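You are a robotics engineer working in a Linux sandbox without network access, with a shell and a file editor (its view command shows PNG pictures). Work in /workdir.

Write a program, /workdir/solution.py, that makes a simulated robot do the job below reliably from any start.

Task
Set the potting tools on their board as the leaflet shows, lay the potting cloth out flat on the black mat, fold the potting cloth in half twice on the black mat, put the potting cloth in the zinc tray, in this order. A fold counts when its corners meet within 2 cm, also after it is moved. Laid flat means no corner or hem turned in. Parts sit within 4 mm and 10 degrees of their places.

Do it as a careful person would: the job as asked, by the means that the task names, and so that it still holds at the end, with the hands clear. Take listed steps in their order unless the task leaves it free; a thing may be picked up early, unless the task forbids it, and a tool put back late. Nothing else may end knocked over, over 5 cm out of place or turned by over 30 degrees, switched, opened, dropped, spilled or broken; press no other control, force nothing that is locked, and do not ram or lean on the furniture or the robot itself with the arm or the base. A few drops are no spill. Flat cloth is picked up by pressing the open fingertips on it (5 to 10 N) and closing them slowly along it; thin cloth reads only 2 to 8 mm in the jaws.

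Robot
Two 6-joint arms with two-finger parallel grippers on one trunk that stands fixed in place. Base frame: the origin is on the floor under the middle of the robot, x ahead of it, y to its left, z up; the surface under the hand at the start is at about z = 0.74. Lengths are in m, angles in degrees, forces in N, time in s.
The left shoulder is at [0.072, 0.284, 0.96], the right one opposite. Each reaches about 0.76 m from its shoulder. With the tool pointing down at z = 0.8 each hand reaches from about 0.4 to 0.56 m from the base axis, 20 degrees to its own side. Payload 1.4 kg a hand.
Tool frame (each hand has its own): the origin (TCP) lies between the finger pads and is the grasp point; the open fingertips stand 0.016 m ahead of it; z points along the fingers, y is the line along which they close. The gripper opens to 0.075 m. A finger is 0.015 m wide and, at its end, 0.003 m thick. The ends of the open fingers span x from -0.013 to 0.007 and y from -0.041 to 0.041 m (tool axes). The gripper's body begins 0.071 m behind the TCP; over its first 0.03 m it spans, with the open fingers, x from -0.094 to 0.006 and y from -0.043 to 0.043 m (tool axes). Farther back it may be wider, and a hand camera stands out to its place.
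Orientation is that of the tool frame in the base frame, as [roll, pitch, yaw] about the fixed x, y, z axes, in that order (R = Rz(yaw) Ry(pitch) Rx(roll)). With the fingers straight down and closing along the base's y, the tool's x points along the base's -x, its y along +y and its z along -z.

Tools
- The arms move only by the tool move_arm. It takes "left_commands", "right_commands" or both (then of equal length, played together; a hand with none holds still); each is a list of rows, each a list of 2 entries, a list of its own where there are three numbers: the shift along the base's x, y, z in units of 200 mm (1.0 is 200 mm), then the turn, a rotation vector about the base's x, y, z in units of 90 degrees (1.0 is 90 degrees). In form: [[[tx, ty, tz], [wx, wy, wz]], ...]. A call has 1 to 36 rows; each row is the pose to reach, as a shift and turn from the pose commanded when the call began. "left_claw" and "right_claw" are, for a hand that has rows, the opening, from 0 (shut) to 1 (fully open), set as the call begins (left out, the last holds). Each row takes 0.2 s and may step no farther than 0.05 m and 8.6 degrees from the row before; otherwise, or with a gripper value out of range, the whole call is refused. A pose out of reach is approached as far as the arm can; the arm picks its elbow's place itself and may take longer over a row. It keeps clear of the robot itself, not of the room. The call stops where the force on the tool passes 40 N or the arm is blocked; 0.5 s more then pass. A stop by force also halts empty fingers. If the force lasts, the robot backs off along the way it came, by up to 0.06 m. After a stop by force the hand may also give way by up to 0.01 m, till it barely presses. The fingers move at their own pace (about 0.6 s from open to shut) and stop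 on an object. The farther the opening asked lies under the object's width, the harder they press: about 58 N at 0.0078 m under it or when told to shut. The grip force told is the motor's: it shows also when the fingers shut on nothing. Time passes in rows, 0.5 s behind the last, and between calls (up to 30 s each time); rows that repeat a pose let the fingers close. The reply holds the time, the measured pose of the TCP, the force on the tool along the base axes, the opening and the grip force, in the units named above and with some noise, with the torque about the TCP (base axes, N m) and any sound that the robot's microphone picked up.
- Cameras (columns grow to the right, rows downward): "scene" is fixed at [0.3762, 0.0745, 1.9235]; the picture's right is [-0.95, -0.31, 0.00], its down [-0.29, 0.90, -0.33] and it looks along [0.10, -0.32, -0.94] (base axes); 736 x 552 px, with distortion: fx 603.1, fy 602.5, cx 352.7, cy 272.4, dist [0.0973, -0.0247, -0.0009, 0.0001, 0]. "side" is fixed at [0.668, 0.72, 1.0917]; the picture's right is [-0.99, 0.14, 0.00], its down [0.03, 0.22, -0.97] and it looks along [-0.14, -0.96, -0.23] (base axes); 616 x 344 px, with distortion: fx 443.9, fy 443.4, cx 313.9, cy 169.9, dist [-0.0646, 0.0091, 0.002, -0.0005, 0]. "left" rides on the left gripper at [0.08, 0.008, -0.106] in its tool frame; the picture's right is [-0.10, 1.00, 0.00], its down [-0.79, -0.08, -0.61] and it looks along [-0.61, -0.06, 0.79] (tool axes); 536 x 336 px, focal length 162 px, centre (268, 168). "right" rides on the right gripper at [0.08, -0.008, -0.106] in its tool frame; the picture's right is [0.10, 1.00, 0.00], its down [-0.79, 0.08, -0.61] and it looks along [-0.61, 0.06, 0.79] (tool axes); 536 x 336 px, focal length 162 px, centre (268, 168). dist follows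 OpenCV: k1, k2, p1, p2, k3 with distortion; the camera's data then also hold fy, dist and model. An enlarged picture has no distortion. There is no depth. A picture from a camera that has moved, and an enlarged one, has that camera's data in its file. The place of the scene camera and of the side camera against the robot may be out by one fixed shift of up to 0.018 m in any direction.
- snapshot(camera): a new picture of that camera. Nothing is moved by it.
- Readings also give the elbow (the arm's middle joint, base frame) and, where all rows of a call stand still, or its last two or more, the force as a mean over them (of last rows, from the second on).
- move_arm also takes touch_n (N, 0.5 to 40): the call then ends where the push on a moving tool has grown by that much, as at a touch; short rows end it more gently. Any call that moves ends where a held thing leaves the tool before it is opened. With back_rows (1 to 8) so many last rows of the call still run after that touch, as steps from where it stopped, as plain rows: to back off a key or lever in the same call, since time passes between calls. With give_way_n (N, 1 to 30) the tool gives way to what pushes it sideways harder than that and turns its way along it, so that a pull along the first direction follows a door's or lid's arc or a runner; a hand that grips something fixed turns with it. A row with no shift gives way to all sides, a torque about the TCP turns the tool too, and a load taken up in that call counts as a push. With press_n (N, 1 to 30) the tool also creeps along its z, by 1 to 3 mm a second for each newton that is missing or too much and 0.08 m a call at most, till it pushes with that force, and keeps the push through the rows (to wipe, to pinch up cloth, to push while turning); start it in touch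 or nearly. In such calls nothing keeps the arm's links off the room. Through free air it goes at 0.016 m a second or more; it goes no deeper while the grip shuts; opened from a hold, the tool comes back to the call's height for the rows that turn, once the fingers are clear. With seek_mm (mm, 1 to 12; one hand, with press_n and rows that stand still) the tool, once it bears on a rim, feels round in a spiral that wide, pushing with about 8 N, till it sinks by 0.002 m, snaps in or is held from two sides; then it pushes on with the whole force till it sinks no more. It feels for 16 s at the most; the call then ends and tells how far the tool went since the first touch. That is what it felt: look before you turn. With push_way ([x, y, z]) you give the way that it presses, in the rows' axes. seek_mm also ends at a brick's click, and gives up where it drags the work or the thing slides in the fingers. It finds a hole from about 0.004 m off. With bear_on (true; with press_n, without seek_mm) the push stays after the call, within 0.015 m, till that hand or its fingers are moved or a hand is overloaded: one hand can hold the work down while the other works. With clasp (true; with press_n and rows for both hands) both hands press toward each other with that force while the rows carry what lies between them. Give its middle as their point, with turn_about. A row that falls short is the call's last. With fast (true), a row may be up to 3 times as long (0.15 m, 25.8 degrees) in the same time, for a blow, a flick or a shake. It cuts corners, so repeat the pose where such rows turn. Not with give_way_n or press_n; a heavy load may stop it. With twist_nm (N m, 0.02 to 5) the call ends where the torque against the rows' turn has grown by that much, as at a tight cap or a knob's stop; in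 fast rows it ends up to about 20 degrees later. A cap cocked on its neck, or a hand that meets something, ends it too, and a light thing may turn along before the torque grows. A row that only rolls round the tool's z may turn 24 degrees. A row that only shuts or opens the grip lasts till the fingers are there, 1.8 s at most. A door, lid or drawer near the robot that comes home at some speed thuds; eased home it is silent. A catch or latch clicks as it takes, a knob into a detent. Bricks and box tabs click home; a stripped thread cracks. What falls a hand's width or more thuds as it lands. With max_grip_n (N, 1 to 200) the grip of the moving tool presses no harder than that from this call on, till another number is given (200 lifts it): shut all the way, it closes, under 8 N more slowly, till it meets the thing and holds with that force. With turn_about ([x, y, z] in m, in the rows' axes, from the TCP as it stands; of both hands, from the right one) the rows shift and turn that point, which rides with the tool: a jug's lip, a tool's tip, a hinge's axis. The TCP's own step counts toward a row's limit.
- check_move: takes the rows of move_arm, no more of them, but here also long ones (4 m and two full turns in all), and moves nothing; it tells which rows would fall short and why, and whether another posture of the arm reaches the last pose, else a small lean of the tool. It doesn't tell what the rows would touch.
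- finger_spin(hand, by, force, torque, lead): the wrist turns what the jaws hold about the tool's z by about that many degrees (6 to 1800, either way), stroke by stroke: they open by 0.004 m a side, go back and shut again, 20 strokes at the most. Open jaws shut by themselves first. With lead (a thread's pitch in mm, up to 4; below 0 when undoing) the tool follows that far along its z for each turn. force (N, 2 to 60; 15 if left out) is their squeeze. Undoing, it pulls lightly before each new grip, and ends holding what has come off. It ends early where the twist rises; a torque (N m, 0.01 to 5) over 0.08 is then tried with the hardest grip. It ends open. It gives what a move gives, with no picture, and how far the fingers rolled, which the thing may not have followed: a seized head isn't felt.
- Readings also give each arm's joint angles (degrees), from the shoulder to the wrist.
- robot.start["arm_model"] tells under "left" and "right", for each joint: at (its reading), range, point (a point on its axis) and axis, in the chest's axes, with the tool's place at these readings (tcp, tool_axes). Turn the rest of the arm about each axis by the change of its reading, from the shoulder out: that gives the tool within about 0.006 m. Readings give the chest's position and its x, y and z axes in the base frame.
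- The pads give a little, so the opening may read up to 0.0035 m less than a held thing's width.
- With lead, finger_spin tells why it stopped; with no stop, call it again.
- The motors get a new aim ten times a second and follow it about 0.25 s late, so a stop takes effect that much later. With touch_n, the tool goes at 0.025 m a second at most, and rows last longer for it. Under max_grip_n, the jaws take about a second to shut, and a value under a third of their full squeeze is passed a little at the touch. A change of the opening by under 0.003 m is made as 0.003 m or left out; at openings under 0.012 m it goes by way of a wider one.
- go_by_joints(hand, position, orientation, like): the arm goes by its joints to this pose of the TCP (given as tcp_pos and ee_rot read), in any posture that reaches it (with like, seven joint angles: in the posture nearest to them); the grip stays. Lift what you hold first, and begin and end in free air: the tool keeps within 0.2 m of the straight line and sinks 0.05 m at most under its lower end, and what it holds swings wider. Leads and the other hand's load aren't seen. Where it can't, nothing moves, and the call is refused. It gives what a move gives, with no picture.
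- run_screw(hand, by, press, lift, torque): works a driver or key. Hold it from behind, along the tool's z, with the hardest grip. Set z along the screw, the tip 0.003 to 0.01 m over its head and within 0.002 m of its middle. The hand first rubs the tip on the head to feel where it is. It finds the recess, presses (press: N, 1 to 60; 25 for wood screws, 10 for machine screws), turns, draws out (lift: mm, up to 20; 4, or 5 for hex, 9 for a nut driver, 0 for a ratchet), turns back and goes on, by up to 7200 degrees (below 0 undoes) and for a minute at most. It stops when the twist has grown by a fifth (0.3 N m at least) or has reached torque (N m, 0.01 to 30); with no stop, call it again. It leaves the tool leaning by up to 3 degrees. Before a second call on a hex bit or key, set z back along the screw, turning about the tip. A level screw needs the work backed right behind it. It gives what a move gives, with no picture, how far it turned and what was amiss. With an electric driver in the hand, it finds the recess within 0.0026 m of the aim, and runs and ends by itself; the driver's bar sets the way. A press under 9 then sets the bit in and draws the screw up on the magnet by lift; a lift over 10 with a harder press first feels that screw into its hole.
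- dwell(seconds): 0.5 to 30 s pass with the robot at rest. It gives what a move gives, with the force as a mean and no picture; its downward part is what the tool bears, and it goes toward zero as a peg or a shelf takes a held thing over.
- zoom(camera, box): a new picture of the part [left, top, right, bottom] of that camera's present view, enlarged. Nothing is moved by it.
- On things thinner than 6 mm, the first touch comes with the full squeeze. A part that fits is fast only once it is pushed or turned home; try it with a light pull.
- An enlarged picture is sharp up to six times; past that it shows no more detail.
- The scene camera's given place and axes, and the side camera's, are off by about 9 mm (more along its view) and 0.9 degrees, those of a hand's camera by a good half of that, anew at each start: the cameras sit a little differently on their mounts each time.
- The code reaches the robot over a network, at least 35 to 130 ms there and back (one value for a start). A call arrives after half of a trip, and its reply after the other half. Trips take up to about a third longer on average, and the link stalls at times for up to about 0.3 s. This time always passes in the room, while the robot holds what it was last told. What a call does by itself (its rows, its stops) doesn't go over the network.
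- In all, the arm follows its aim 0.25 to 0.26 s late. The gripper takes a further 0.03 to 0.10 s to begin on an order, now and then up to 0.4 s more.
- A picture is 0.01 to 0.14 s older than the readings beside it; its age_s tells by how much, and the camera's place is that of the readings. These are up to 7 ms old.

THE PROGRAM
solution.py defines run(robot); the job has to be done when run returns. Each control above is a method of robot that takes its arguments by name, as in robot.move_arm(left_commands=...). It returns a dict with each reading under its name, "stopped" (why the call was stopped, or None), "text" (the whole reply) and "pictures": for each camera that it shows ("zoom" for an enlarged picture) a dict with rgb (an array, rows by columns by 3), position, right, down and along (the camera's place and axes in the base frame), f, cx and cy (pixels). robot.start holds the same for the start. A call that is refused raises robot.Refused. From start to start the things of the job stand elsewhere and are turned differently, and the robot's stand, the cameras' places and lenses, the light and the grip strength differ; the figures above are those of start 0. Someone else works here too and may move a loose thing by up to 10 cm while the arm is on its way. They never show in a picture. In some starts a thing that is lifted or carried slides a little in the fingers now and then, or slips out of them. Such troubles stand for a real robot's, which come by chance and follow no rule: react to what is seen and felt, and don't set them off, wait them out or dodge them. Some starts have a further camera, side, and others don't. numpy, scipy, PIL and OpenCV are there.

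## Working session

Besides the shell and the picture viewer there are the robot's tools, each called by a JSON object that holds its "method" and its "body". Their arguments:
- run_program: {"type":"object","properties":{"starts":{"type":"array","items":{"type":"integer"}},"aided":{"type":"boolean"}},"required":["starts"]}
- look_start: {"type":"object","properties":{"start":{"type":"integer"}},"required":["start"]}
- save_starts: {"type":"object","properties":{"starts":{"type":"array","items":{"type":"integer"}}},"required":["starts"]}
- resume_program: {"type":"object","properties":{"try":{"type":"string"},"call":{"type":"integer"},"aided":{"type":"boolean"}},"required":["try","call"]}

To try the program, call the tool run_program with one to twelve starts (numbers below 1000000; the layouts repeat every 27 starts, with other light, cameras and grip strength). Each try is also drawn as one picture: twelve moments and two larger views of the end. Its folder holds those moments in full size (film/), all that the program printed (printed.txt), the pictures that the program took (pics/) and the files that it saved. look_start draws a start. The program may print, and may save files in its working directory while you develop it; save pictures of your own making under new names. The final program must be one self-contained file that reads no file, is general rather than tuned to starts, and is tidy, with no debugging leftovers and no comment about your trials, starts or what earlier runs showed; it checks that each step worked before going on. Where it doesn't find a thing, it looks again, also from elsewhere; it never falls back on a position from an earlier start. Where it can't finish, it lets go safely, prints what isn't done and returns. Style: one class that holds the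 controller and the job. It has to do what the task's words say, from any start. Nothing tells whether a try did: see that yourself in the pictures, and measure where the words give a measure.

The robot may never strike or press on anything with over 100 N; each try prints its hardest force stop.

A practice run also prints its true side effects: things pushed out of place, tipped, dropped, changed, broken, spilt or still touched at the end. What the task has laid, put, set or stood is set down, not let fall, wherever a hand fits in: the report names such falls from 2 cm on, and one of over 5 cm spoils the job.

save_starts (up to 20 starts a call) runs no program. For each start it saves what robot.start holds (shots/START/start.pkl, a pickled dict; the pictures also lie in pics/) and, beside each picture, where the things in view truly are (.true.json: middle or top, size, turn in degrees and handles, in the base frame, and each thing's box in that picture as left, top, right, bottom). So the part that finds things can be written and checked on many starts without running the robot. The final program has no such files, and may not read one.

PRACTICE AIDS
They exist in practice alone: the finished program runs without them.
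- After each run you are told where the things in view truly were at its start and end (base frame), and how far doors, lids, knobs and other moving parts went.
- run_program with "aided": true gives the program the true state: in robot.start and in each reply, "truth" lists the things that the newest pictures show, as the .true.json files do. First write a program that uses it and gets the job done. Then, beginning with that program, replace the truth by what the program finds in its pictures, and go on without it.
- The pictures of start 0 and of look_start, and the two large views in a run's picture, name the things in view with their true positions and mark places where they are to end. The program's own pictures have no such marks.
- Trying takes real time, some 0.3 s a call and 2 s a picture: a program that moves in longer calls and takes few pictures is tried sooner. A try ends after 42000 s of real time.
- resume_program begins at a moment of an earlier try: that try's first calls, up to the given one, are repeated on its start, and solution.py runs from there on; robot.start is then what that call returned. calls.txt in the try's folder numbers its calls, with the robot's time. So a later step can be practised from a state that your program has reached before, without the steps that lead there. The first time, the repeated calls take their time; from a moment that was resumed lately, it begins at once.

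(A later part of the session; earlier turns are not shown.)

```bash
cd /workdir && cat > /tmp/e5.py <<'EOF'
exec(open('ed.py').read())
sub('src/p_cloth.py','(len(least) > 6 and least[-1] > least[-7] - 0.002)','(len(least) > 5 and least[-1] > 0.85 * least[-6])')
EOF
python /tmp/e5.py; ./mk.sh clib ilib plib p1; python names.py solution.py | head; ls t10[4-9].py t11[0-2].py; head -3 t10[4-9].py t11[0-2].py | cut -c1-150
```

```text
unknown self: set() unused methods: {'perform', '__init__'}
t104.py
t105.py
t106.py
t107.py
t108.py
t109.py
t110.py
t111.py
t112.py
==> t104.py <==
import re,glob,numpy as np
for f in sorted(glob.glob('runs/05[59]*/dev.txt')+glob.glob('runs/078*/dev.txt')):
    D=[];done=0

==> t105.py <==
# round views: squareness data + trailing side
exec(open('vl.py').read())
import glob,re

==> t106.py <==
exec(open('vl.py').read())
j=job('runs/078_start57/ck_1240.pkl');V=vload('runs/078_start57/v_030_packet.pkl')
to=unit(j.tray[:2,3]-V.middle);print('tray',j.tray[:2,3],np.degrees(heading(j.tray[:,0])),'packet',V.middle,'mat',j.mat[:2,3])

==> t107.py <==
# tow feasibility for all layouts after making room
exec(open('mock.py').read());VERB=False
def room(j):

==> t108.py <==
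exec(open('t70.py').read().split("if __name")[0])
ims=[]
for f in sys.argv[1:]:

==> t109.py <==
exec(open('dev.py').read())
import warnings
cam=load('runs/078_start59/pics/109_zoom.png');develop(cam,colour_gain(cam.rgb));cover(cam,np.zeros(cam.rgb.shape[:2],np.uint8))

==> t110.py <==
exec(open('dev.py').read())
def gain2(rgb):
    f = cv2.blur(rgb.astype(np.float32), (3, 3))+1

==> t111.py <==
exec(open('dev.py').read());exec(open('exp/ilib.py').read())
def pload(f):
    d=pickle.load(open(f,'rb'));c=dict(d['cam']);c['rgb']=cv2.imdecode(c['rgb'],1);h,w=c['rgb'].shape[:2]

==> t112.py <==
from tr import *
import re,math
rows=[]
```

```bash
cd /workdir && python - <<'EOF'
exec(open('mock.py').read());VERB=False
for i in (0,27,54,6,33,8,35,10,37,1,2,3,4,9,19):
    j,t=mock_job(i);j.choose_parking();print(i,[np.degrees(j.parking[h][:2]).round().tolist() for h in HANDS],end='; ')
    if i==6:
        j.park();print(j.parked('left'),j.where('left')[:3,3],j.robot.far)
        paint(j);c=j.picture('scene');print([round(shown(c,apply(j.board@it.seat,it.parts[0].points)),2) for it in KIT])
EOF
```

```text
0 [[-100.0, -5.0], [-100.0, -5.0]]; 27 [[-100.0, -5.0], [-100.0, -5.0]]; 54 [[-100.0, -5.0], [-100.0, -5.0]]; 6 [[-142.0, 25.0], [-100.0, -5.0]]; True [-0.2408  0.535   0.9715] 0
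[np.float64(1.0), np.float64(1.0), np.float64(1.0), np.float64(1.0), np.float64(1.0), np.float64(1.0), np.float64(0.81), np.float64(0.5), np.float64(0.0)]
33 [[-100.0, -5.0], [-100.0, -5.0]]; 8 [[-142.0, 25.0], [-100.0, -5.0]]; 35 [[-142.0, 25.0], [-100.0, -5.0]]; 10 [[-100.0, -5.0], [-100.0, -5.0]]; 37 [[-100.0, -5.0], [-100.0, -5.0]]; 1 [[-100.0, -5.0], [-100.0, -5.0]]; 2 [[-100.0, -5.0], [-100.0, -5.0]]; 3 [[-100.0, -5.0], [-100.0, -5.0]]; 4 [[-100.0, -5.0], [-100.0, -5.0]]; 9 [[-100.0, -5.0], [-100.0, -5.0]]; 19 [[-100.0, -5.0], [-100.0, -5.0]]; 
```

{"method": "run_program", "body": {"starts": [87,62,58,68], "aided": true}}

```text
start 87: the program ran to its end; ended at 1032 s after 751 calls; force stops 2, the hardest at 40 N; side effects: none; picture: runs/086_start87/film.png
truly, at the start (base frame, m): tool board middle [0.202, 0.525, 0.751], turned -40.0 degrees; red mini spade middle [0.477, 0.034, 0.755], turned -43.0 degrees; yellow mini rake middle [0.587, 0.152, 0.756], turned -43.0 degrees; blue mini brush middle [0.438, -0.004, 0.755], turned -43.0 degrees; purple mini dibber middle [0.55, 0.113, 0.755], turned -43.0 degrees; white mini fork middle [0.514, 0.072, 0.755], turned -43.0 degrees; squeeze bottle middle [0.583, -0.044, 0.808], turned -133.0 degrees; air blower middle [0.532, -0.098, 0.801], turned -133.0 degrees; sealed powder tub middle [0.634, 0.01, 0.768], turned -133.0 degrees; twine spool middle [0.685, 0.064, 0.77], turned -133.0 degrees; potting cloth middle [0.408, 0.31, 0.766], its own corners [[0.274, 0.296, 0.743], [0.392, 0.304, 0.743], [0.561, 0.289, 0.743], [0.351, 0.321, 0.77]], 19% lying open; black mat top [0.379, 0.308, 0.742], turned -45.0 degrees; kit tray top [0.547, 0.042, 0.745], turned -133.0 degrees
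truly, at the end (base frame, m): tool board middle [0.167, 0.545, 0.75], turned -45.0 degrees; red mini spade middle [0.058, 0.445, 0.763], turned -45.0 degrees; yellow mini rake middle [0.084, 0.473, 0.764], turned -46.0 degrees; blue mini brush middle [0.113, 0.503, 0.763], turned -45.0 degrees; purple mini dibber middle [0.141, 0.53, 0.763], turned -45.0 degrees; white mini fork middle [0.17, 0.556, 0.763], turned -47.0 degrees; squeeze bottle middle [0.283, 0.132, 0.763], turned -51.0 degrees; air blower middle [0.292, 0.612, 0.804], turned -45.0 degrees; sealed powder tub middle [0.183, 0.622, 0.772], turned -46.0 degrees; twine spool middle [0.242, 0.562, 0.773], turned -49.0 degrees; potting cloth middle [0.408, 0.31, 0.766], its own corners [[0.274, 0.296, 0.743], [0.392, 0.304, 0.743], [0.561, 0.289, 0.743], [0.351, 0.321, 0.77]], 19% lying open; kit tray top [0.547, 0.042, 0.745], turned -133.0 degrees; leaflet middle [0.326, 0.829, 0.873], turned -43.0 degrees

start 62: the program ran to its end; ended at 685 s after 479 calls; force stops 1, the hardest at 40 N; side effects: none; picture: runs/086_start62/film.png
truly, at the start (base frame, m): tool board middle [0.191, 0.478, 0.751], turned -102.0 degrees; red mini spade middle [0.574, -0.119, 0.754], turned 36.0 degrees; yellow mini rake middle [0.479, 0.012, 0.756], turned 36.0 degrees; blue mini brush middle [0.604, -0.164, 0.754], turned 36.0 degrees; purple mini dibber middle [0.51, -0.032, 0.755], turned 36.0 degrees; white mini fork middle [0.543, -0.074, 0.754], turned 36.0 degrees; squeeze bottle middle [0.671, -0.029, 0.808], turned -54.0 degrees; air blower middle [0.714, -0.089, 0.8], turned -54.0 degrees; sealed powder tub middle [0.628, 0.031, 0.769], turned -54.0 degrees; twine spool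 middle [0.584, 0.091, 0.771], turned -54.0 degrees; potting cloth middle [0.408, 0.239, 0.766], its own corners [[0.274, 0.225, 0.743], [0.392, 0.233, 0.743], [0.561, 0.218, 0.743], [0.351, 0.25, 0.77]], 19% lying open; black mat top [0.379, 0.238, 0.742], turned -45.0 degrees; kit tray top [0.58, -0.048, 0.745], turned -54.0 degrees; leaflet middle [0.364, 0.732, 0.873], turned -45.0 degrees
truly, at the end (base frame, m): tool board middle [0.174, 0.502, 0.751], turned -102.0 degrees; red mini spade middle [0.029, 0.54, 0.763], turned -102.0 degrees; yellow mini rake middle [0.068, 0.53, 0.765], turned -102.0 degrees; blue mini brush middle [0.108, 0.524, 0.764], turned -102.0 degrees; purple mini dibber middle [0.145, 0.514, 0.764], turned -102.0 degrees; white mini fork middle [0.183, 0.506, 0.764], turned -102.0 degrees; squeeze bottle middle [0.315, 0.515, 0.813], turned 46.0 degrees; air blower middle [0.714, -0.089, 0.8], turned -54.0 degrees; sealed powder tub middle [0.249, 0.529, 0.773], turned 34.0 degrees; twine spool middle [0.23, 0.446, 0.775], turned 40.0 degrees; potting cloth middle [0.408, 0.239, 0.766], its own corners [[0.274, 0.225, 0.743], [0.392, 0.233, 0.743], [0.561, 0.218, 0.743], [0.351, 0.25, 0.77]], 19% lying open; black mat top [0.379, 0.238, 0.742], turned -45.0 degrees; kit tray top [0.58, -0.048, 0.745], turned -54.0 degrees

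start 58: the program ran to its end; ended at 717 s after 507 calls; force stops 0; side effects: none; picture: runs/086_start58/film.png
truly, at the start (base frame, m): tool board middle [0.463, 0.447, 0.751], turned 4.0 degrees; red mini spade middle [0.459, -0.204, 0.754], turned -76.0 degrees; yellow mini rake middle [0.616, -0.163, 0.756], turned -76.0 degrees; blue mini brush middle [0.406, -0.216, 0.754], turned -76.0 degrees; purple mini dibber middle [0.563, -0.176, 0.755], turned -76.0 degrees; white mini fork middle [0.512, -0.191, 0.755], turned -76.0 degrees; squeeze bottle middle [0.508, -0.327, 0.808], turned -166.0 degrees; air blower middle [0.437, -0.345, 0.8], turned -166.0 degrees; sealed powder tub middle [0.58, -0.308, 0.768], turned -166.0 degrees; twine spool middle [0.651, -0.289, 0.77], turned -166.0 degrees; potting cloth middle [0.575, 0.129, 0.765], its own corners [[0.484, 0.213, 0.751], [0.563, 0.134, 0.743], [0.667, 0.026, 0.743], [0.54, 0.199, 0.773]], 20% lying open; black mat top [0.536, 0.1, 0.742], turned -90.0 degrees; kit tray top [0.523, -0.235, 0.745], turned -166.0 degrees; zinc tray middle [0.523, -0.235, 0.749], turned -166.0 degrees
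truly, at the end (base frame, m): tool board middle [0.461, 0.489, 0.751], turned 4.0 degrees; red mini spade middle [0.464, 0.34, 0.765], turned 3.0 degrees; yellow mini rake middle [0.616, -0.163, 0.756], turned -76.0 degrees; blue mini brush middle [0.457, 0.418, 0.764], turned 3.0 degrees; purple mini dibber middle [0.601, -0.182, 0.755], turned -76.0 degrees; white mini fork middle [0.455, 0.499, 0.764], turned 3.0 degrees; squeeze bottle middle [0.409, 0.621, 0.811], turned 3.0 degrees; air blower middle [0.495, 0.629, 0.804], turned 2.0 degrees; sealed powder tub middle [0.414, 0.551, 0.772], turned -62.0 degrees; twine spool middle [0.498, 0.558, 0.774], turned 0.0 degrees; potting cloth middle [0.575, 0.129, 0.765], its own corners [[0.484, 0.213, 0.751], [0.563, 0.134, 0.743], [0.667, 0.026, 0.743], [0.54, 0.199, 0.773]], 20% lying open; black mat top [0.536, 0.1, 0.742], turned -90.0 degrees; kit tray top [0.523, -0.235, 0.745], turned -166.0 degrees

start 68: the program ran to its end; ended at 1676 s after 1024 calls; force stops 1, the hardest at 40 N; side effects: none; picture: runs/086_start68/film.png
truly, at the start (base frame, m): tool board middle [0.468, 0.238, 0.751], turned -7.0 degrees; red mini spade middle [0.476, -0.426, 0.753], turned -112.0 degrees; yellow mini rake middle [0.627, -0.484, 0.754], turned -112.0 degrees; blue mini brush middle [0.426, -0.404, 0.753], turned -112.0 degrees; purple mini dibber middle [0.577, -0.464, 0.753], turned -112.0 degrees; white mini fork middle [0.526, -0.446, 0.753], turned -112.0 degrees; squeeze bottle middle [0.443, -0.553, 0.807], turned 158.0 degrees; air blower middle [0.375, -0.526, 0.8], turned 158.0 degrees; sealed powder tub middle [0.512, -0.581, 0.767], turned 158.0 degrees; twine spool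 middle [0.581, -0.608, 0.769], turned 158.0 degrees; potting cloth middle [0.546, -0.122, 0.766], its own corners [[0.459, -0.045, 0.765], [0.528, -0.105, 0.743], [0.641, -0.213, 0.743], [0.498, -0.048, 0.78]], 19% lying open; black mat top [0.486, -0.05, 0.742], turned -90.0 degrees; kit tray top [0.509, -0.488, 0.744], turned 158.0 degrees; zinc tray middle [0.509, -0.488, 0.748], turned 158.0 degrees
truly, at the end (base frame, m): tool board middle [0.469, 0.263, 0.751], turned -9.0 degrees; red mini spade middle [0.441, 0.117, 0.765], turned -9.0 degrees; yellow mini rake middle [0.444, 0.157, 0.766], turned -9.0 degrees; blue mini brush middle [0.451, 0.197, 0.765], turned -9.0 degrees; purple mini dibber middle [0.458, 0.236, 0.765], turned -9.0 degrees; white mini fork middle [0.466, 0.275, 0.764], turned -9.0 degrees; squeeze bottle middle [0.449, 0.404, 0.811], turned -32.0 degrees; air blower middle [0.53, 0.391, 0.804], turned -12.0 degrees; sealed powder tub middle [0.439, 0.335, 0.772], turned -11.0 degrees; twine spool middle [0.52, 0.322, 0.774], turned -10.0 degrees; potting cloth middle [0.51, -0.478, 0.747], its own corners [[0.461, -0.36, 0.747], [0.46, -0.365, 0.745], [0.46, -0.366, 0.756], [0.465, -0.358, 0.747]], 27% lying open; black mat top [0.486, -0.05, 0.742], turned -90.0 degrees; kit tray top [0.509, -0.488, 0.744], turned 158.0 degrees
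```

```bash
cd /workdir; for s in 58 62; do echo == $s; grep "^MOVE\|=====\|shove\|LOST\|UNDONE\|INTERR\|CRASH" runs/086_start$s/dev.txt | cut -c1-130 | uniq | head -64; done
```

```text
== 58
   shove left [-1. 40.  0.] cost 0.2 lean 22 share 0.99 284
MOVE air blower right relay cost 3.6 lean -14 h 0.854 to [0.4  0.02] t 110
MOVE air blower left seat cost 1.1 lean 24 h 0.852 to [0.5  0.63] t 136
===== air blower True TRUE [ 2.7  1.3 -0.8] -2 tilt 0
MOVE squeeze bottle right relay cost 3.2 lean 12 h 0.867 to [0.4  0.02] t 177
MOVE squeeze bottle left seat cost 0.7 lean -0 h 0.868 to [0.42 0.63] t 206
===== squeeze bottle True TRUE [ 0.3 -0.7 -0.8] -1 tilt 0
MOVE twine spool right relay cost 4.7 lean 41 h 0.841 to [0.43 0.05] t 243
MOVE twine spool left seat cost 1.0 lean -14 h 0.844 to [0.51 0.56] t 281
===== twine spool True TRUE [0.7 0.3 0.2] -4 tilt 0
MOVE powder tub right relay cost 3.7 lean 24 h 0.842 to [0.4  0.08] t 328
MOVE powder tub left seat cost 0.8 lean -0 h 0.816 to [0.42 0.56] t 359
   LOST 0.0
===== powder tub False TRUE [ -60.  -478.8   -6.3] -66 tilt 0
MOVE powder tub left seat cost 0.8 lean -0 h 0.843 to [0.42 0.56] t 398
===== powder tub True TRUE [ 0.4 -0.9 -0.3] -66 tilt 0
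MOVE white fork right relay cost 4.6 lean -8 h 0.802 to [0.4  0.08] t 434
MOVE white fork left seat cost 2.3 lean -0 h 0.828 to [0.43 0.5 ] t 469
===== white fork True TRUE [ 0.7 -0.   0.2] -1 tilt 0
MOVE purple dibber right relay cost 4.1 lean -0 h 0.801 to [0.4  0.05] t 510
   LOST 0.0
===== purple dibber False TRUE [ 127.3 -618.6  -13.8] -80 tilt 135
MOVE purple dibber None t 543
===== purple dibber False TRUE [ 127.3 -618.6  -13.8] -80 tilt 135
MOVE purple dibber None t 543
===== purple dibber False TRUE [ 127.3 -618.6  -13.8] -80 tilt 135
MOVE purple dibber None t 543
===== purple dibber False TRUE [ 127.3 -618.6  -13.8] -80 tilt 135
MOVE purple dibber None t 543
===== purple dibber False TRUE [ 127.3 -618.6  -13.8] -80 tilt 135
MOVE blue brush right relay cost 2.7 lean -0 h 0.801 to [0.4  0.05] t 543
MOVE blue brush left seat cost 0.6 lean 8 h 0.829 to [0.44 0.42] t 581
===== blue brush True TRUE [-0.4 -1.   0.2] -1 tilt 0
MOVE yellow rake None t 624
===== yellow rake False TRUE [ 143.5 -520.2   -9.8] -80 tilt 0
MOVE red spade right relay cost 2.5 lean -8 h 0.802 to [0.4  0.08] t 624
MOVE red spade left seat cost 0.4 lean -0 h 0.828 to [0.44 0.34] t 660
===== red spade True TRUE [-0.9  0.7  1.2] -1 tilt 0
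MOVE yellow rake None t 705
===== yellow rake False TRUE [ 143.5 -520.2   -9.8] -80 tilt 0
MOVE yellow rake None t 705
===== yellow rake False TRUE [ 143.5 -520.2   -9.8] -80 tilt 0
MOVE yellow rake None t 705
===== yellow rake False TRUE [ 143.5 -520.2   -9.8] -80 tilt 0
MOVE yellow rake None t 705
===== yellow rake False TRUE [ 143.5 -520.2   -9.8] -80 tilt 0
MOVE purple dibber None t 705
===== purple dibber False TRUE [ 127.3 -618.6  -13.8] -80 tilt 135
MOVE yellow rake None t 705
===== yellow rake False TRUE [ 143.5 -520.2   -9.8] -80 tilt 0
MOVE purple dibber None t 705
===== purple dibber False TRUE [ 127.3 -618.6  -13.8] -80 tilt 135
MOVE yellow rake None t 705
===== yellow rake False TRUE [ 143.5 -520.2   -9.8] -80 tilt 0
UNDONE ['setting the tools on their board', 'laying out and folding the cloth and putting it in the tray']
== 62
   shove left [-21.  75.   0.] cost 0.6 lean 23 share 0.99 221
   shove left [-55.  31.   0.] cost 0.4 lean 23 share 0.95 356
MOVE air blower None t 132
===== air blower False TRUE [450.1 581.1  -4.8] 50 tilt 0
MOVE squeeze bottle left seat cost 4.3 lean 52 h 0.866 to [0.28 0.57] t 132
===== squeeze bottle True TRUE [1.9 0.1 1.2] 145 tilt 0
MOVE air blower None t 175
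===== air blower False TRUE [450.1 581.1  -4.8] 50 tilt 0
MOVE air blower None t 175
===== air blower False TRUE [450.1 581.1  -4.8] 50 tilt 0
MOVE air blower None t 175
===== air blower False TRUE [450.1 581.1  -4.8] 50 tilt 0
MOVE air blower None t 175
===== air blower False TRUE [450.1 581.1  -4.8] 50 tilt 0
MOVE twine spool left seat cost 2.2 lean 24 h 0.842 to [0.19 0.5 ] t 175
===== twine spool True TRUE [2.  1.4 0.2] 143 tilt 0
MOVE powder tub left seat cost 5.5 lean 41 h 0.859 to [0.21 0.58] t 219
===== powder tub True TRUE [-0.1 -0.5  0.7] 144 tilt 0
MOVE white fork left seat cost 6.8 lean -0 h 0.909 to [0.15 0.59] t 261
===== white fork True TRUE [-0.3  1.9 -0.8] -0 tilt 10
MOVE purple dibber left seat cost 3.4 lean -0 h 0.909 to [0.12 0.6 ] t 308
===== purple dibber False TRUE [555.4 522.1  -9.8] 139 tilt 0
MOVE purple dibber left seat cost 3.4 lean -8 h 0.883 to [0.12 0.6 ] t 343
===== purple dibber False TRUE [560.2 527.4 -12.8] 139 tilt 45
MOVE purple dibber left seat cost 3.7 lean -8 h 0.883 to [0.12 0.6 ] t 379
===== purple dibber True TRUE [ 3.1 -1.1 -3.8] -0 tilt 45
MOVE air blower None t 431
===== air blower False TRUE [450.1 581.1  -4.8] 50 tilt 0
MOVE blue brush right relay cost 6.3 lean 16 h 0.829 to [0.35 0.09] t 431
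MOVE blue brush left seat cost 3.1 lean -0 h 0.918 to [0.08 0.61] t 468
===== blue brush True TRUE [ 1.2 -0.8 -0.8] -0 tilt 0
MOVE yellow rake left seat cost 2.7 lean -0 h 0.877 to [0.04 0.62] t 515
===== yellow rake True TRUE [ 2.6  0.6 -0.8] -0 tilt 0
MOVE red spade right relay cost 5.9 lean 16 h 0.802 to [0.32 0.06] t 564
MOVE red spade left seat cost 3.0 lean -0 h 0.882 to [-0.    0.63] t 599
===== red spade True TRUE [ 2.   1.5 -1.8] -0 tilt 7
MOVE air blower None t 648
===== air blower False TRUE [449.4 584.   -4.8] 50 tilt 0
   shove left [ 66. -56.   0.] cost 2.8 lean 23 share 0.95 118
   shove left [ -6. -37.   0.] cost 1.1 lean 8 share 0.95 98
UNDONE ['setting the tools on their board', 'laying out and folding the cloth and putting it in the tray']
```

```bash
cd /workdir && grep "^MOVE\|=====\|shove\|LOST\|UNDONE\|INTERR\|CRASH\|STOP" runs/086_start87/dev.txt | cut -c1-130 | uniq | head -70; sed -n '/^MOVE squeeze/,/^MOVE twine/p' runs/086_start68/dev.txt | cut -c1-150 | head -50
```

```text
   shove left [-111.  106.    0.] cost 0.2 lean 22 share 0.95 159
   shove left [-93.  68.   0.] cost 0.2 lean 27 share 0.95 130
MOVE air blower left seat cost 3.5 lean 33 h 0.851 to [0.16 0.72] t 139
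===== air blower True TRUE [-0.7  0.8 -0.8] -4 tilt 0
MOVE squeeze bottle left seat cost 2.4 lean 41 h 0.866 to [0.09 0.77] t 184
===== squeeze bottle True TRUE [ 1.5  1.6 -0.8] -2 tilt 0
MOVE squeeze bottle left seat cost 0.1 lean 12 h 0.840 to [0.09 0.77] t 230
===== squeeze bottle False TRUE [ 1.9 -0.6 -0.8] 66 tilt 0
MOVE squeeze bottle left seat cost 0.0 lean -0 h 0.841 to [0.09 0.77] t 267
===== squeeze bottle False TRUE [  5.7  12.5 -36.8] 159 tilt 99
MOVE squeeze bottle left relay cost 5.7 lean -78 h 0.868 to [0.28 0.13] t 324
===== squeeze bottle False TRUE [ 526.2 -395.5  -48.8] -12 tilt 90
MOVE squeeze bottle left relay cost 5.2 lean -78 h 0.841 to [0.22 0.25] t 362
===== squeeze bottle False TRUE [ 406.6 -336.7  -48.8] -93 tilt 90
MOVE twine spool left seat cost 3.0 lean 41 h 0.841 to [0.12 0.66] t 398
===== twine spool False TRUE [-3.3 20.6 11.2] -5 tilt 0
MOVE powder tub left seat cost 2.5 lean 41 h 0.841 to [0.05 0.71] t 442
===== powder tub True TRUE [ 0.8  2.6 -0.3] -4 tilt 0
MOVE twine spool left seat cost 0.8 lean 41 h 0.814 to [0.12 0.66] t 488
===== twine spool True TRUE [ 0.1  1.6 -0.8] -6 tilt 0
MOVE white fork left relay cost 7.2 lean -0 h 0.801 to [0.34 0.19] t 520
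MOVE white fork left seat cost 3.3 lean 16 h 0.829 to [0.02 0.67] t 556
===== white fork True TRUE [ 0.2  0.3 -0.8] -1 tilt 0
MOVE purple dibber left relay cost 6.4 lean 8 h 0.802 to [0.28 0.16] t 600
MOVE purple dibber left seat cost 3.0 lean -0 h 0.877 to [-0.    0.64] t 632
===== purple dibber True TRUE [-0.3  2.2 -1.8] 0 tilt 6
MOVE squeeze bottle left relay cost 6.3 lean -78 h 0.841 to [0.28 0.13] t 676
===== squeeze bottle False TRUE [ 525.6 -394.7  -48.8] -13 tilt 90
MOVE blue brush left relay cost 7.5 lean 8 h 0.856 to [0.25 0.25] t 715
MOVE blue brush left seat cost 2.3 lean -0 h 0.882 to [-0.03  0.6 ] t 750
===== blue brush True TRUE [-0.6  1.  -0.8] 0 tilt 2
MOVE yellow rake left relay cost 7.5 lean 8 h 0.856 to [0.25 0.25] t 800
MOVE yellow rake left seat cost 2.5 lean -0 h 0.877 to [-0.05  0.57] t 841
===== yellow rake True TRUE [ 1.9 -0.7 -0.8] 0 tilt 0
MOVE red spade left relay cost 7.2 lean -0 h 0.855 to [0.25 0.22] t 884
MOVE red spade left seat cost 2.5 lean 8 h 0.882 to [-0.07  0.54] t 925
===== red spade True TRUE [ 2.4 -0.1 -0.8] 0 tilt 0
MOVE squeeze bottle None t 968
===== squeeze bottle False TRUE [ 525.6 -394.7  -48.8] -13 tilt 90
   shove left [129. -81.   0.] cost 1.1 lean 22 share 0.83 86
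   shove left [ 53. -36.   0.] cost 1.2 lean 27 share 0.85 89
   shove left [ 13. -32.   0.] cost 0.9 lean 23 share 0.92 81
UNDONE ['setting the tools on their board', 'laying out and folding the cloth and putting it in the tray']
MOVE squeeze bottle right relay cost 2.8 lean 12 h 0.867 to [ 0.34 -0.11] t 192
   look right 0.76 0.66 [-4.2 -1.2  0.7] err [ 3 -1  1] 3 tilt 0
   grip right 0.041 [[-0.7, -1.7, -1.4], [0.1, -0.1, -0.2]]
   in hand 0.77 0.74 [[1.0, -0.3, 0.8], [-0.4, 0.1, 0.0]] err [ 4 -1  1] 3 tilt 1
   down [[-2.4, -0.2, 1.3], [-0.2, 0.3, 0.3]] [-0.1, -0.9, 5.1]
MOVE squeeze bottle left seat cost 0.5 lean 12 h 0.867 to [0.46 0.48] t 221
   look left 0.76 0.78 [4.4 0.9 2.2] err [5 0 2] 3 tilt 0
   grip left 0.0416 [[0.1, 0.1, -1.0], [-0.2, 0.2, 0.0]]
   in hand 0.46 0.31 [[0.1, 0.0, -4.9], [0.2, -5.2, 0.1]] err [ 3  1 -9] -2 tilt 3
   seat 0.82 53 [ 0.1  0.1 -0.1 -0.2  2.  -2.9] sd [0.9 1.3 0.7]
   down [[-0.9, -1.0, 3.1], [0.0, -0.1, -0.4]] [-0.5, 0.2, 3.9]
   seat 0.82 69 [ 0.1  0.1 -0.3  0.2  2.2 -2.6] sd [0.8 1.2 0.9]
   sits 0.74 0.67 [[1.0, 0.2, 1.9], [0.6, 0.8, -0.0]] TRUE [ 0.6  0.4 -0.8] -21 tilt 0
===== squeeze bottle True TRUE [ 0.6  0.4 -0.8] -21 tilt 0
   board share 0.98 [-0.  0.]
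MOVE twine spool right relay cost 3.9 lean 33 h 0.841 to [ 0.34 -0.08] t 264
```

```bash
cd /workdir && sed -n '/^===== squeeze bottle True/,/^MOVE powder/p' runs/086_start87/dev.txt | grep -v "board share\|tray moved" | cut -c1-140 | uniq | head -90; grep -n "force\|stopped" runs/086_start{87,62,68}/calls.txt | grep -v "stopped None" | head -5 | cut -c1-200
```

```text
===== squeeze bottle True TRUE [ 1.5  1.6 -0.8] -2 tilt 0
MOVE squeeze bottle left seat cost 0.1 lean 12 h 0.840 to [0.09 0.77] t 230
   look left 0.59 0.25 [-4.3  1.5  2.8] err [-21   5   4] -63 tilt 0
   grip left 0.0419 [[-3.4, -0.5, -5.8], [0.2, -0.7, -0.0]]
   in hand 0.41 0.24 [[0.1, 0.0, 0.9], [0.1, 0.4, -0.0]] err [-20   1   5] -63 tilt 6
   seat 0.92 367 [ 0.4  0.6  0.2 -2.3 -0.   5.7] sd [0.6 0.9 0.9]
   down [[0.7, -1.0, 6.9], [-0.2, -0.1, -0.6]] [0.2, -0.9, 7.3]
   in hand 0.41 0.24 [[-1.2, 0.2, 1.1], [0.2, -0.2, 0.0]] err [-18   0   8] -64 tilt 5
   seat 0.91 356 [ 0.5  0.6 -0.1 -0.8  0.8  7.2] sd [0.6 0.9 0.8]
   down [[-0.2, 0.2, -1.2], [0.1, -0.2, 0.1]] [0.8, 0.7, 4.8]
   seat 0.83 349 [ 0.3  0.4 -0.1  0.4  0.5  6.3] sd [0.7 0.9 1.1]
   sits 0.71 0.60 [[3.7, -2.1, 1.6], [-0.1, 1.8, -0.0]] TRUE [ 1.9 -0.6 -0.8] 66 tilt 0
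===== squeeze bottle False TRUE [ 1.9 -0.6 -0.8] 66 tilt 0
   stay squeeze bottle 0.84 [ 4. -5. -0.] 0 err [-16   1   8] -65 tilt 0
MOVE squeeze bottle left seat cost 0.0 lean -0 h 0.841 to [0.09 0.77] t 267
   look left 0.57 0.40 [0.1 0.8 1.2] err [-16   2   9] -65 tilt 0
   grip left 0.0416 [[-0.2, -0.1, 1.5], [-0.5, -0.1, -0.1]]
   in hand 0.61 0.41 [[-1.6, 0.9, -1.0], [-0.1, 3.6, 0.0]] err [-17   1   8] -64 tilt 1
   seat 0.86 320 [-0.1  0.3  0.1 -3.2 -0.6  4.4] sd [0.7 1.3 1.6]
   down [[5.9, -0.2, 10.6], [0.4, -1.9, -0.3]] [1.3, -0.2, 7.4]
   in hand 0.34 0.21 [[-3.1, -0.1, -5.7], [-0.1, -5.3, -0.0]] err [-16   2   4] -60 tilt 18
   seat 0.91 345 [ 0.1  0.2  0.1 -1.4  0.2  5.6] sd [0.7 1.2 1.4]
   down [[6.1, 2.7, 9.4], [0.6, -1.7, -0.4]] [0.9, -0.5, 6.3]
   in hand 0.30 0.20 [[1.2, -0.1, -1.6], [0.0, 1.8, 0.0]] err [-24   1   8] -56 tilt 33
   seat 0.91 343 [ 0.1  0.2  0.1 -2.5 -0.1  5.5] sd [0.7 1.2 1.5]
   down [[3.9, 1.6, 8.1], [0.5, -1.5, 0.2]] [1.3, -0.5, 5.4]
   in hand 0.33 0.24 [[0.1, -0.1, -0.4], [0.1, 0.3, 0.0]] err [-22  -1   8] -57 tilt 40
   seat 0.93 353 [ 0.1  0.3 -0.4  0.7 -1.1  5.4] sd [0.7 1.1 1.1]
   down [[3.6, -0.4, 6.8], [0.3, -0.7, -0.4]] [1.3, -1.4, 6.2]
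   in hand 0.32 0.20 [[0.5, 0.3, -2.0], [0.0, 1.9, 0.0]] err [-25   0   8] -59 tilt 47
   seat 0.82 313 [ 0.1  0.2 -0.1 -1.2 -0.5  5.5] sd [0.7 1.3 1.6]
   down [[-0.8, 1.7, 0.2], [0.5, -0.1, 0.1]] [-0.3, -0.2, 2.5]
   seat 0.81 319 [ 0.1  0.2 -0.3  0.6 -0.3  5.9] sd [0.8 1.1 1.2]
   sits 0.22 0.15 [[0.7, -0.5, 0.0], [0.2, 0.1, 0.0]] TRUE [  5.7  12.5 -36.8] 159 tilt 99
===== squeeze bottle False TRUE [  5.7  12.5 -36.8] 159 tilt 99
   stay squeeze bottle 0.30 [11. 11.  0.] 3 err [-21   8  42] -155 tilt 99
   seek squeeze bottle 0.76 False err [-18   0   9] -105 tilt 99
MOVE squeeze bottle left relay cost 5.7 lean -78 h 0.868 to [0.28 0.13] t 324
   look left 0.55 0.49 [-0.3  3.5  1.6] err [-18   4  10] 68 tilt 99
   grip left 0.0409 [[-0.1, 0.2, -3.8], [-0.0, -0.0, 0.0]]
   in hand 0.60 0.63 [[1.2, -0.1, -1.1], [0.0, 1.5, -0.2]] err [-5  2  0] -94 tilt 95
   down [[-1.2, 0.7, -4.4], [0.1, -0.1, -0.0]] [-0.6, 1.1, 0.8]
===== squeeze bottle False TRUE [ 526.2 -395.5  -48.8] -12 tilt 90
   seek squeeze bottle 0.72 False err [-5  7  1] -91 tilt 90
MOVE squeeze bottle left relay cost 5.2 lean -78 h 0.841 to [0.22 0.25] t 362
   look left 0.71 0.81 [-1.6 -3.4  1. ] err [-6  3  2] 92 tilt 90
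   grip left 0.0409 [[0.2, 0.3, 0.0], [0.1, -0.2, -0.2]]
   in hand 0.52 0.54 [[0.9, 0.0, -3.1], [-0.0, 3.5, -0.5]] err [-8  4  0] -89 tilt 91
   down [[-1.5, -0.0, -3.4], [-0.0, 0.0, 0.0]] [-1.1, 0.9, 5.1]
===== squeeze bottle False TRUE [ 406.6 -336.7  -48.8] -93 tilt 90
   seek squeeze bottle 0.74 False err [-6  4  1] -96 tilt 90
MOVE twine spool left seat cost 3.0 lean 41 h 0.841 to [0.12 0.66] t 398
   look left 1.01 0.93 [ 5.7  2.6 -4.8] err [ 1 16 -5] 4 tilt 0
   grip left 0.0355 [[-1.3, 0.8, -1.7], [-0.2, -0.1, 0.1]]
   in hand 0.27 0.30 [[-0.9, -0.2, -3.4], [-0.0, -0.5, 0.0]] err [-25 -10  -8] 5 tilt 2
   seat 0.82 130 [ 0.4  0.2 -0.3 -3.  -1.5  2.8] sd [0.7 0.3 0.5]
   down [[0.6, 8.8, 3.5], [2.2, -0.1, -0.2]] [-0.9, -0.7, 4.7]
   in hand 0.33 0.39 [[0.2, -0.1, -0.2], [0.0, -2.4, 0.0]] err [-23  -8  -4] 5 tilt 2
   seat 0.83 132 [ 0.6  0.  -0.6 -2.1 -0.6  3.7] sd [0.8 0.3 0.5]
   down [[0.8, 7.6, 2.2], [2.1, -0.3, -0.4]] [0.2, -1.0, 4.0]
   seat 0.87 197 [ 0.5  0.3 -0.2 -4.1 -1.4  3. ] sd [0.6 0.3 0.5]
   sits 0.47 0.39 [[-4.6, 2.4, 0.5], [0.1, -0.1, 0.0]] TRUE [-3.3 20.6 11.2] -5 tilt 0
===== twine spool False TRUE [-3.3 20.6 11.2] -5 tilt 0
   seek squeeze bottle 0.74 False err [-6  4  1] -98 tilt 90
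   stay twine spool 0.41 [  7. -12.  -0.] 0 err [-21 -27  -7] 5 tilt 0
   seek twine spool 0.85 True err [-16   4   1] 5 tilt 0
MOVE powder tub left seat cost 2.5 lean 41 h 0.841 to [0.05 0.71] t 442
```

```bash
cd /workdir && head -8 runs/086_start62/dev.txt | cut -c1-120; sed -n '/^MOVE purple/,/^MOVE blue/p' runs/086_start62/dev.txt | grep -v "board share\|tray moved" | cut -c1-140 | uniq | head -50; sed -n 135,294p src/f_items.py
```

```text
survey 0.17
survey 0.35
calib 2.5
   board share 0.99 [-0.1 -0. ]
   seek squeeze bottle 0.81 True err [5 4 0] -143 tilt 0
   seek air blower 0.88 True err [6 4 0] -143 tilt 0
   seek twine spool 1.01 True err [ 5  3 -1] -143 tilt 0
   seek powder tub 0.92 True err [ 4  4 -1] -143 tilt 0
MOVE purple dibber left seat cost 3.4 lean -0 h 0.909 to [0.12 0.6 ] t 308
   look left 0.78 0.85 [-2.1  0.   0.6] err [4 2 0] 1 tilt 0
   floor 2.9 of 12.0 [-1.1, -0.7, 5.1]
   grip left 0.0009 [[1.5, 7.2, -8.7], [-1.1, 0.1, 0.2]]
===== purple dibber False TRUE [555.4 522.1  -9.8] 139 tilt 0
   stay purple dibber 0.75 [ 7. -8. -0.] -2 err [ 4  1 -1] 0 tilt 0
   seek purple dibber 0.77 True err [ 6  2 -1] 0 tilt 0
MOVE purple dibber left seat cost 3.4 lean -8 h 0.883 to [0.12 0.6 ] t 343
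   look left 0.86 0.88 [-1.4  0.6  0.6] err [4 3 0] 1 tilt 0
   floor 2.6 of 12.0 [-1.0, -1.4, 4.9]
   grip left 0.0 [[1.5, 2.4, -6.1], [-0.7, -0.0, -0.3]]
===== purple dibber False TRUE [560.2 527.4 -12.8] 139 tilt 45
   stay purple dibber 0.74 [ 5. -7. -0.] -1 err [5 1 2] -0 tilt 45
   seek purple dibber 0.76 True err [6 2 2] -0 tilt 45
MOVE purple dibber left seat cost 3.7 lean -8 h 0.883 to [0.12 0.6 ] t 379
   look left 0.84 0.79 [-1.6  0.3 -0.4] err [4 2 2] 0 tilt 45
   floor 1.2 of 12.0 [-4.6, 4.1, 2.6]
   grip left 0.0173 [[-0.6, -1.9, 1.8], [0.4, -0.0, -0.1]]
   in hand 0.93 0.86 [[0.6, -0.7, -2.6], [-0.0, -0.2, -0.2]] err [-2  1 10] 1 tilt 46
   seat 0.97 265 [ 0.3  0.9  0.  -1.5  2.   5.2] sd [0.2 0.4 0.3]
   down [[-0.9, -0.3, -0.2], [0.1, -0.0, 0.1]] [0.4, 0.5, 5.4]
   seat 0.97 336 [ 0.3  0.8 -0.3 -0.1  2.2  6.1] sd [0.3 0.3 0.4]
   sits 0.87 0.81 [[0.7, -0.2, -0.3], [-0.2, -0.2, 0.2]] TRUE [ 3.1 -1.1 -3.8] -0 tilt 45
===== purple dibber True TRUE [ 3.1 -1.1 -3.8] -0 tilt 45
MOVE air blower None t 431
===== air blower False TRUE [450.1 581.1  -4.8] 50 tilt 0
MOVE blue brush right relay cost 6.3 lean 16 h 0.829 to [0.35 0.09] t 431
    """The stretches of an item's coloured parts' outlines that its other parts leave in view."""
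    eye = apply(inverse(T), cam.T[:3, 3])
    outlines = [convex_outline(cam, T, part) for part in item.parts]
    edges = []
    for part, (corners, _) in zip(item.parts, outlines):
        if part.colour is None:
            continue
        sides = np.roll(corners, -1, 0) - corners
        lengths = np.linalg.norm(np.cross(sides, unit(corners[0] - eye)), axis=1) + 1e-9
        at = np.arange(step / 2, lengths.sum(), step)
        k = np.searchsorted(lengths.cumsum(), at)
        points = corners[k] + sides[k] * (1 - (lengths.cumsum()[k] - at) / lengths[k])[:, None]
        tangents, normals = sides[k] / np.linalg.norm(sides[k], axis=1)[:, None], np.cross(sides[k], points - eye)
        normals /= (np.linalg.norm(normals, axis=1) * np.sign(((points - part.points.mean(0)) * normals).sum(1)))[:, None]
        beside, shown = project(cam, apply(T, points + 0.0008 * normals)), np.ones(len(points), bool)
        for other, (_, hull) in zip(item.parts, outlines):
            in_front = norm(other.points.mean(0) - eye) < norm(part.points.mean(0) - eye)
            if other is not part and (in_front or (other.colour or "-")[:5] == part.colour[:5]):
                shown &= [cv2.pointPolygonTest(hull, tuple(u), False) < 0 for u in beside.tolist()]
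        edges.append(edge(points[shown], normals[shown], part.colour, tangents=tangents[shown]))
    return [e for e in edges if len(e.points)]


def outline_scores(cam, edges, poses, depth):
    """How well an outline shows at each of the poses, judged at this depth on either side of it."""
    total, weight = np.zeros(len(poses)), 1e-9
    for e in edges:
        image, rarity = likeness(cam, e.inside), np.exp(4 * (e.normals @ e.normals.T - 1)).sum(1) ** -0.8
        rarity *= math.sqrt(len(rarity)) / rarity.sum() * (1 if e is edges[0] else 0.6)
        weight += rarity.sum()
        for i in range(0, len(poses), 8000):
            inner, outer = (project(cam, placed(poses[i:i + 8000], e.points + s * depth * e.normals)) for s in (-1, 1))
            total[i:i + 8000] += stands_out(*(sample(m, side) for m in (image, cam.image) for side in (inner, outer))) @ rarity
    return total / weight


def poses_round(T, axes, ranges, steps):
    """A lattice of poses round one: turns about its origin, then shifts, along the axes."""
    counts = [round(r / s) if s else 0 for r, s in zip(ranges, steps)]
    v = np.array(list(itertools.product(*(range(-n, n + 1) for n in counts)))) * steps
    poses = np.tile(T, (len(v), 1, 1))
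    poses[:, :3, :3] = Rotation.from_rotvec(v[:, :3] @ axes.T).as_matrix() @ T[:3, :3]
    poses[:, :3, 3] += v[:, 3:] @ axes.T
    return poses


def match_item(cam, item, poses, steps, axes=np.eye(3), doubt=lambda poses: 0.0):
    """The pose where an item's outline shows best, less the doubt about it, sought in a lattice with these steps and refined."""
    steps, scores, best = np.array(steps), np.zeros(len(poses)), []
    kinds = np.unique(poses[:, :3, :3].round(1).reshape(-1, 9), axis=0, return_inverse=True)[1].ravel()
    for kind in range(kinds.max() + 1):
        alike = poses[kinds == kind]
        scores[kinds == kind] = outline_scores(cam, silhouette(cam, alike[len(alike) // 2], item, 0.007), alike, 0.6 * steps[3])
    scores -= doubt(poses)
    while len(best) < 8 and scores.max() > -9:
        best.append(poses[scores.argmax()])
        scores[np.linalg.norm(poses[:, :3, 3] - best[-1][:3, 3], axis=1) < steps[3] * (0.5 + 0.5 * len(best))] = -9
    for steps in (steps / 2, steps / 4):
        trials = np.array([poses_round(T, axes, steps, steps) for T in best])
        scores = np.array([outline_scores(cam, silhouette(cam, T, item, 0.004), t, max(0.001, 0.7 * steps[3])) - doubt(t)
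                           for T, t in zip(best, trials)])
        best = trials[np.arange(len(best)), scores.argmax(1)]
    return best[scores.max(1).argmax()]


def fit_item(cam, item, T, spread, axes=np.eye(3), start=None):
    """Fits an item's pose to a picture; the spread is of its turn and shift from T along the axes. Quality runs from 0 to 1."""
    def moved(v):
        return nudged(T, np.r_[axes @ v[:3], axes @ v[3:]])

    def views(v):
        return [(cam, moved(v), lambda: silhouette(cam, moved(v), item), None)]

    scale = 0.001 * cam.f[0] / apply(inverse(cam.T), T[:3, 3])[2]
    start = None if start is None else (pose_change(T, start)[::-1] @ axes).ravel()
    fit = fit_outlines(views, spread, [math.ceil(r * scale) for r in (1.6, 1, 0.6)], start, max(0.8, 0.4 * scale))
    fit.pose = moved(fit.v)
    fit.quality = (fit.share + outline_scores(cam, silhouette(cam, fit.pose, item), fit.pose[None], 0.0015)[0]) / 2
    return fit


def spot_item(cam, item, T, spread, axes=np.eye(3)):
    """Seeks and fits an item round a pose; the spread is of its turn and shift along the axes."""
    def doubt(poses):
        turns = Rotation.from_matrix(poses[:, :3, :3] @ T[:3, :3].T).as_rotvec()
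        return 0.02 * ((np.hstack([turns @ axes, (poses[:, :3, 3] - T[:3, 3]) @ axes]) / spread) ** 2).sum(1)

    spread, steps = np.array(spread), np.repeat([0.09, 0.003], 3)
    steps[spread < 0.4 * steps] = 0
    found = match_item(cam, item, poses_round(T, axes, 2.7 * spread, steps), steps, axes, doubt)
    return max((fit_item(cam, item, T, spread, axes, start) for start in (found, T)), key=lambda f: f.quality - doubt(f.pose[None])[0])


def rolled(angle):
    return pose(turn([angle, 0, 0]))


def roll_scores(cam, item, T):
    """How sharply the outline of a tool's blade shows for each of the ways in which the tool may lie."""
    scores = []
    for P in (T @ rolled(k * math.pi / 4) for k in item.eighths):
        edges, poses = silhouette(cam, P, item.blade, 0.001), poses_round(P, T[:3, :3], [0, 0, 0.02, 0.002, 0, 0], [0, 0, 0.004, 0.001, 0, 0])
        inner, outer = (sample(cam.image, project(cam, placed(poses, np.vstack([e.points + depth * e.normals for e in edges]))))
                        for depth in (-0.0004, 0.0004))
        step = np.linalg.norm((inner - outer) / (inner + outer + 60), axis=2)
        scores.append((step / (step + 0.1)).mean(1).max())
    return np.array(scores)


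def squashed(item, closing, gap):
    """An item as it looks when jaws that close along this axis of its own have pressed it to their gap."""
    main, by = item.parts[0], min(0.0, (gap + 0.001) / item.width - 1)
    main = NS(colour=main.colour, points=main.points + by * np.outer(main.points @ closing, closing))
    return NS(**{**vars(item), "parts": [main] + item.parts[1:]})


def pale_bar(cam, poses):
    """How clearly a handle shows at each of the poses that is lighter or warmer than the ground on all its sides."""
    if "warmth" not in cam.maps:
        cam.maps["warmth"] = cv2.blur(cam.tones[..., 2] + 2 * (cam.tones[..., 0] - cam.tones[..., 1]), (3, 3))
    axis, scores = box_grid((0, 0), (0.03, 0), 0.01), []
    ends = np.array([[-0.047, 0, 0], [0.048, 0.008, 0], [0.048, -0.008, 0]])
    for i in range(0, len(poses), 8000):
        top, *round_it = (project(cam, placed(poses[i:i + 8000], points)) for points in (axis + 0.005 * UP, axis + [0, 0.015, 0], axis - [0, 0.015, 0], ends))
        inner, left, right, beyond = (sample(cam.maps["warmth"], pixels) for pixels in (top, *round_it))
        sides = (np.clip((inner - np.maximum(left, right)) / 0.12, 0, 1) * sample(likeness(cam, "pale"), top)).mean(1)
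        scores.append(sides * (0.4 + 0.6 * np.clip((inner[:, [0, -1, -1]] - beyond) / 0.12, 0, 1).mean(1)))
    return np.concatenate(scores)


def fit_from_afar(cam, item, T):
    """Fits an item that rests at about this pose, and tells which way it points."""
    spread = np.array([1e-4, 1e-4, 1e-4 if item.upright and stands(T) else 0.05, 0.003, 0.003, 1e-4])
    fit = fit_item(cam, item, T, spread)
    fit = fit_item(cam, item, item.pointed(cam, fit.pose) if stands(T) else fit.pose, spread)
    if item.parts[0].colour == "pale":
        fit.quality = 0.6 * fit.quality + 0.4 * pale_bar(cam, fit.pose[None])[0]
    return fit


def seek_item(cam, item, ground, known, toppled=False):
    """Seeks an item over the ground (n x 3) where it may be; gives its fit, or None. A round one keeps its known heading."""
    colour, base = item.parts[0].colour, TOPPLED if toppled else np.eye(3)
    places = ground + (item.width / 2 if toppled else item.rest) * UP
    if len(places):
        places = places[sample(likeness(cam, colour), project(cam, places + item.parts[0].points.mean(0) * (not toppled))[None])[0] > 0.4]
    if not len(places):
        return None
    yaws = np.arange(0, 360, 20) if toppled else [0] if item.upright else np.arange(-90, 90, 7.5)
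    poses = level_poses(places, heading(known[:, 0]) + np.radians(yaws), base)
    groups = [poses]
    if colour == "pale":
        groups, poses = [], poses[np.argsort(-pale_bar(cam, poses))[:600]]
        while len(poses) and len(groups) < 4:
            near = np.linalg.norm(poses[:, :3, 3] - poses[0, :3, 3], axis=1) < 0.035
            groups, poses = groups + [poses[near][:12]], poses[~near]
    steps = [0, 0, 0.35 if toppled else 0.14 * (not item.upright), 0.004, 0.004, 0]
    return max((fit_from_afar(cam, item, match_item(cam, item, group, steps)) for group in groups), key=lambda fit: fit.quality)
```

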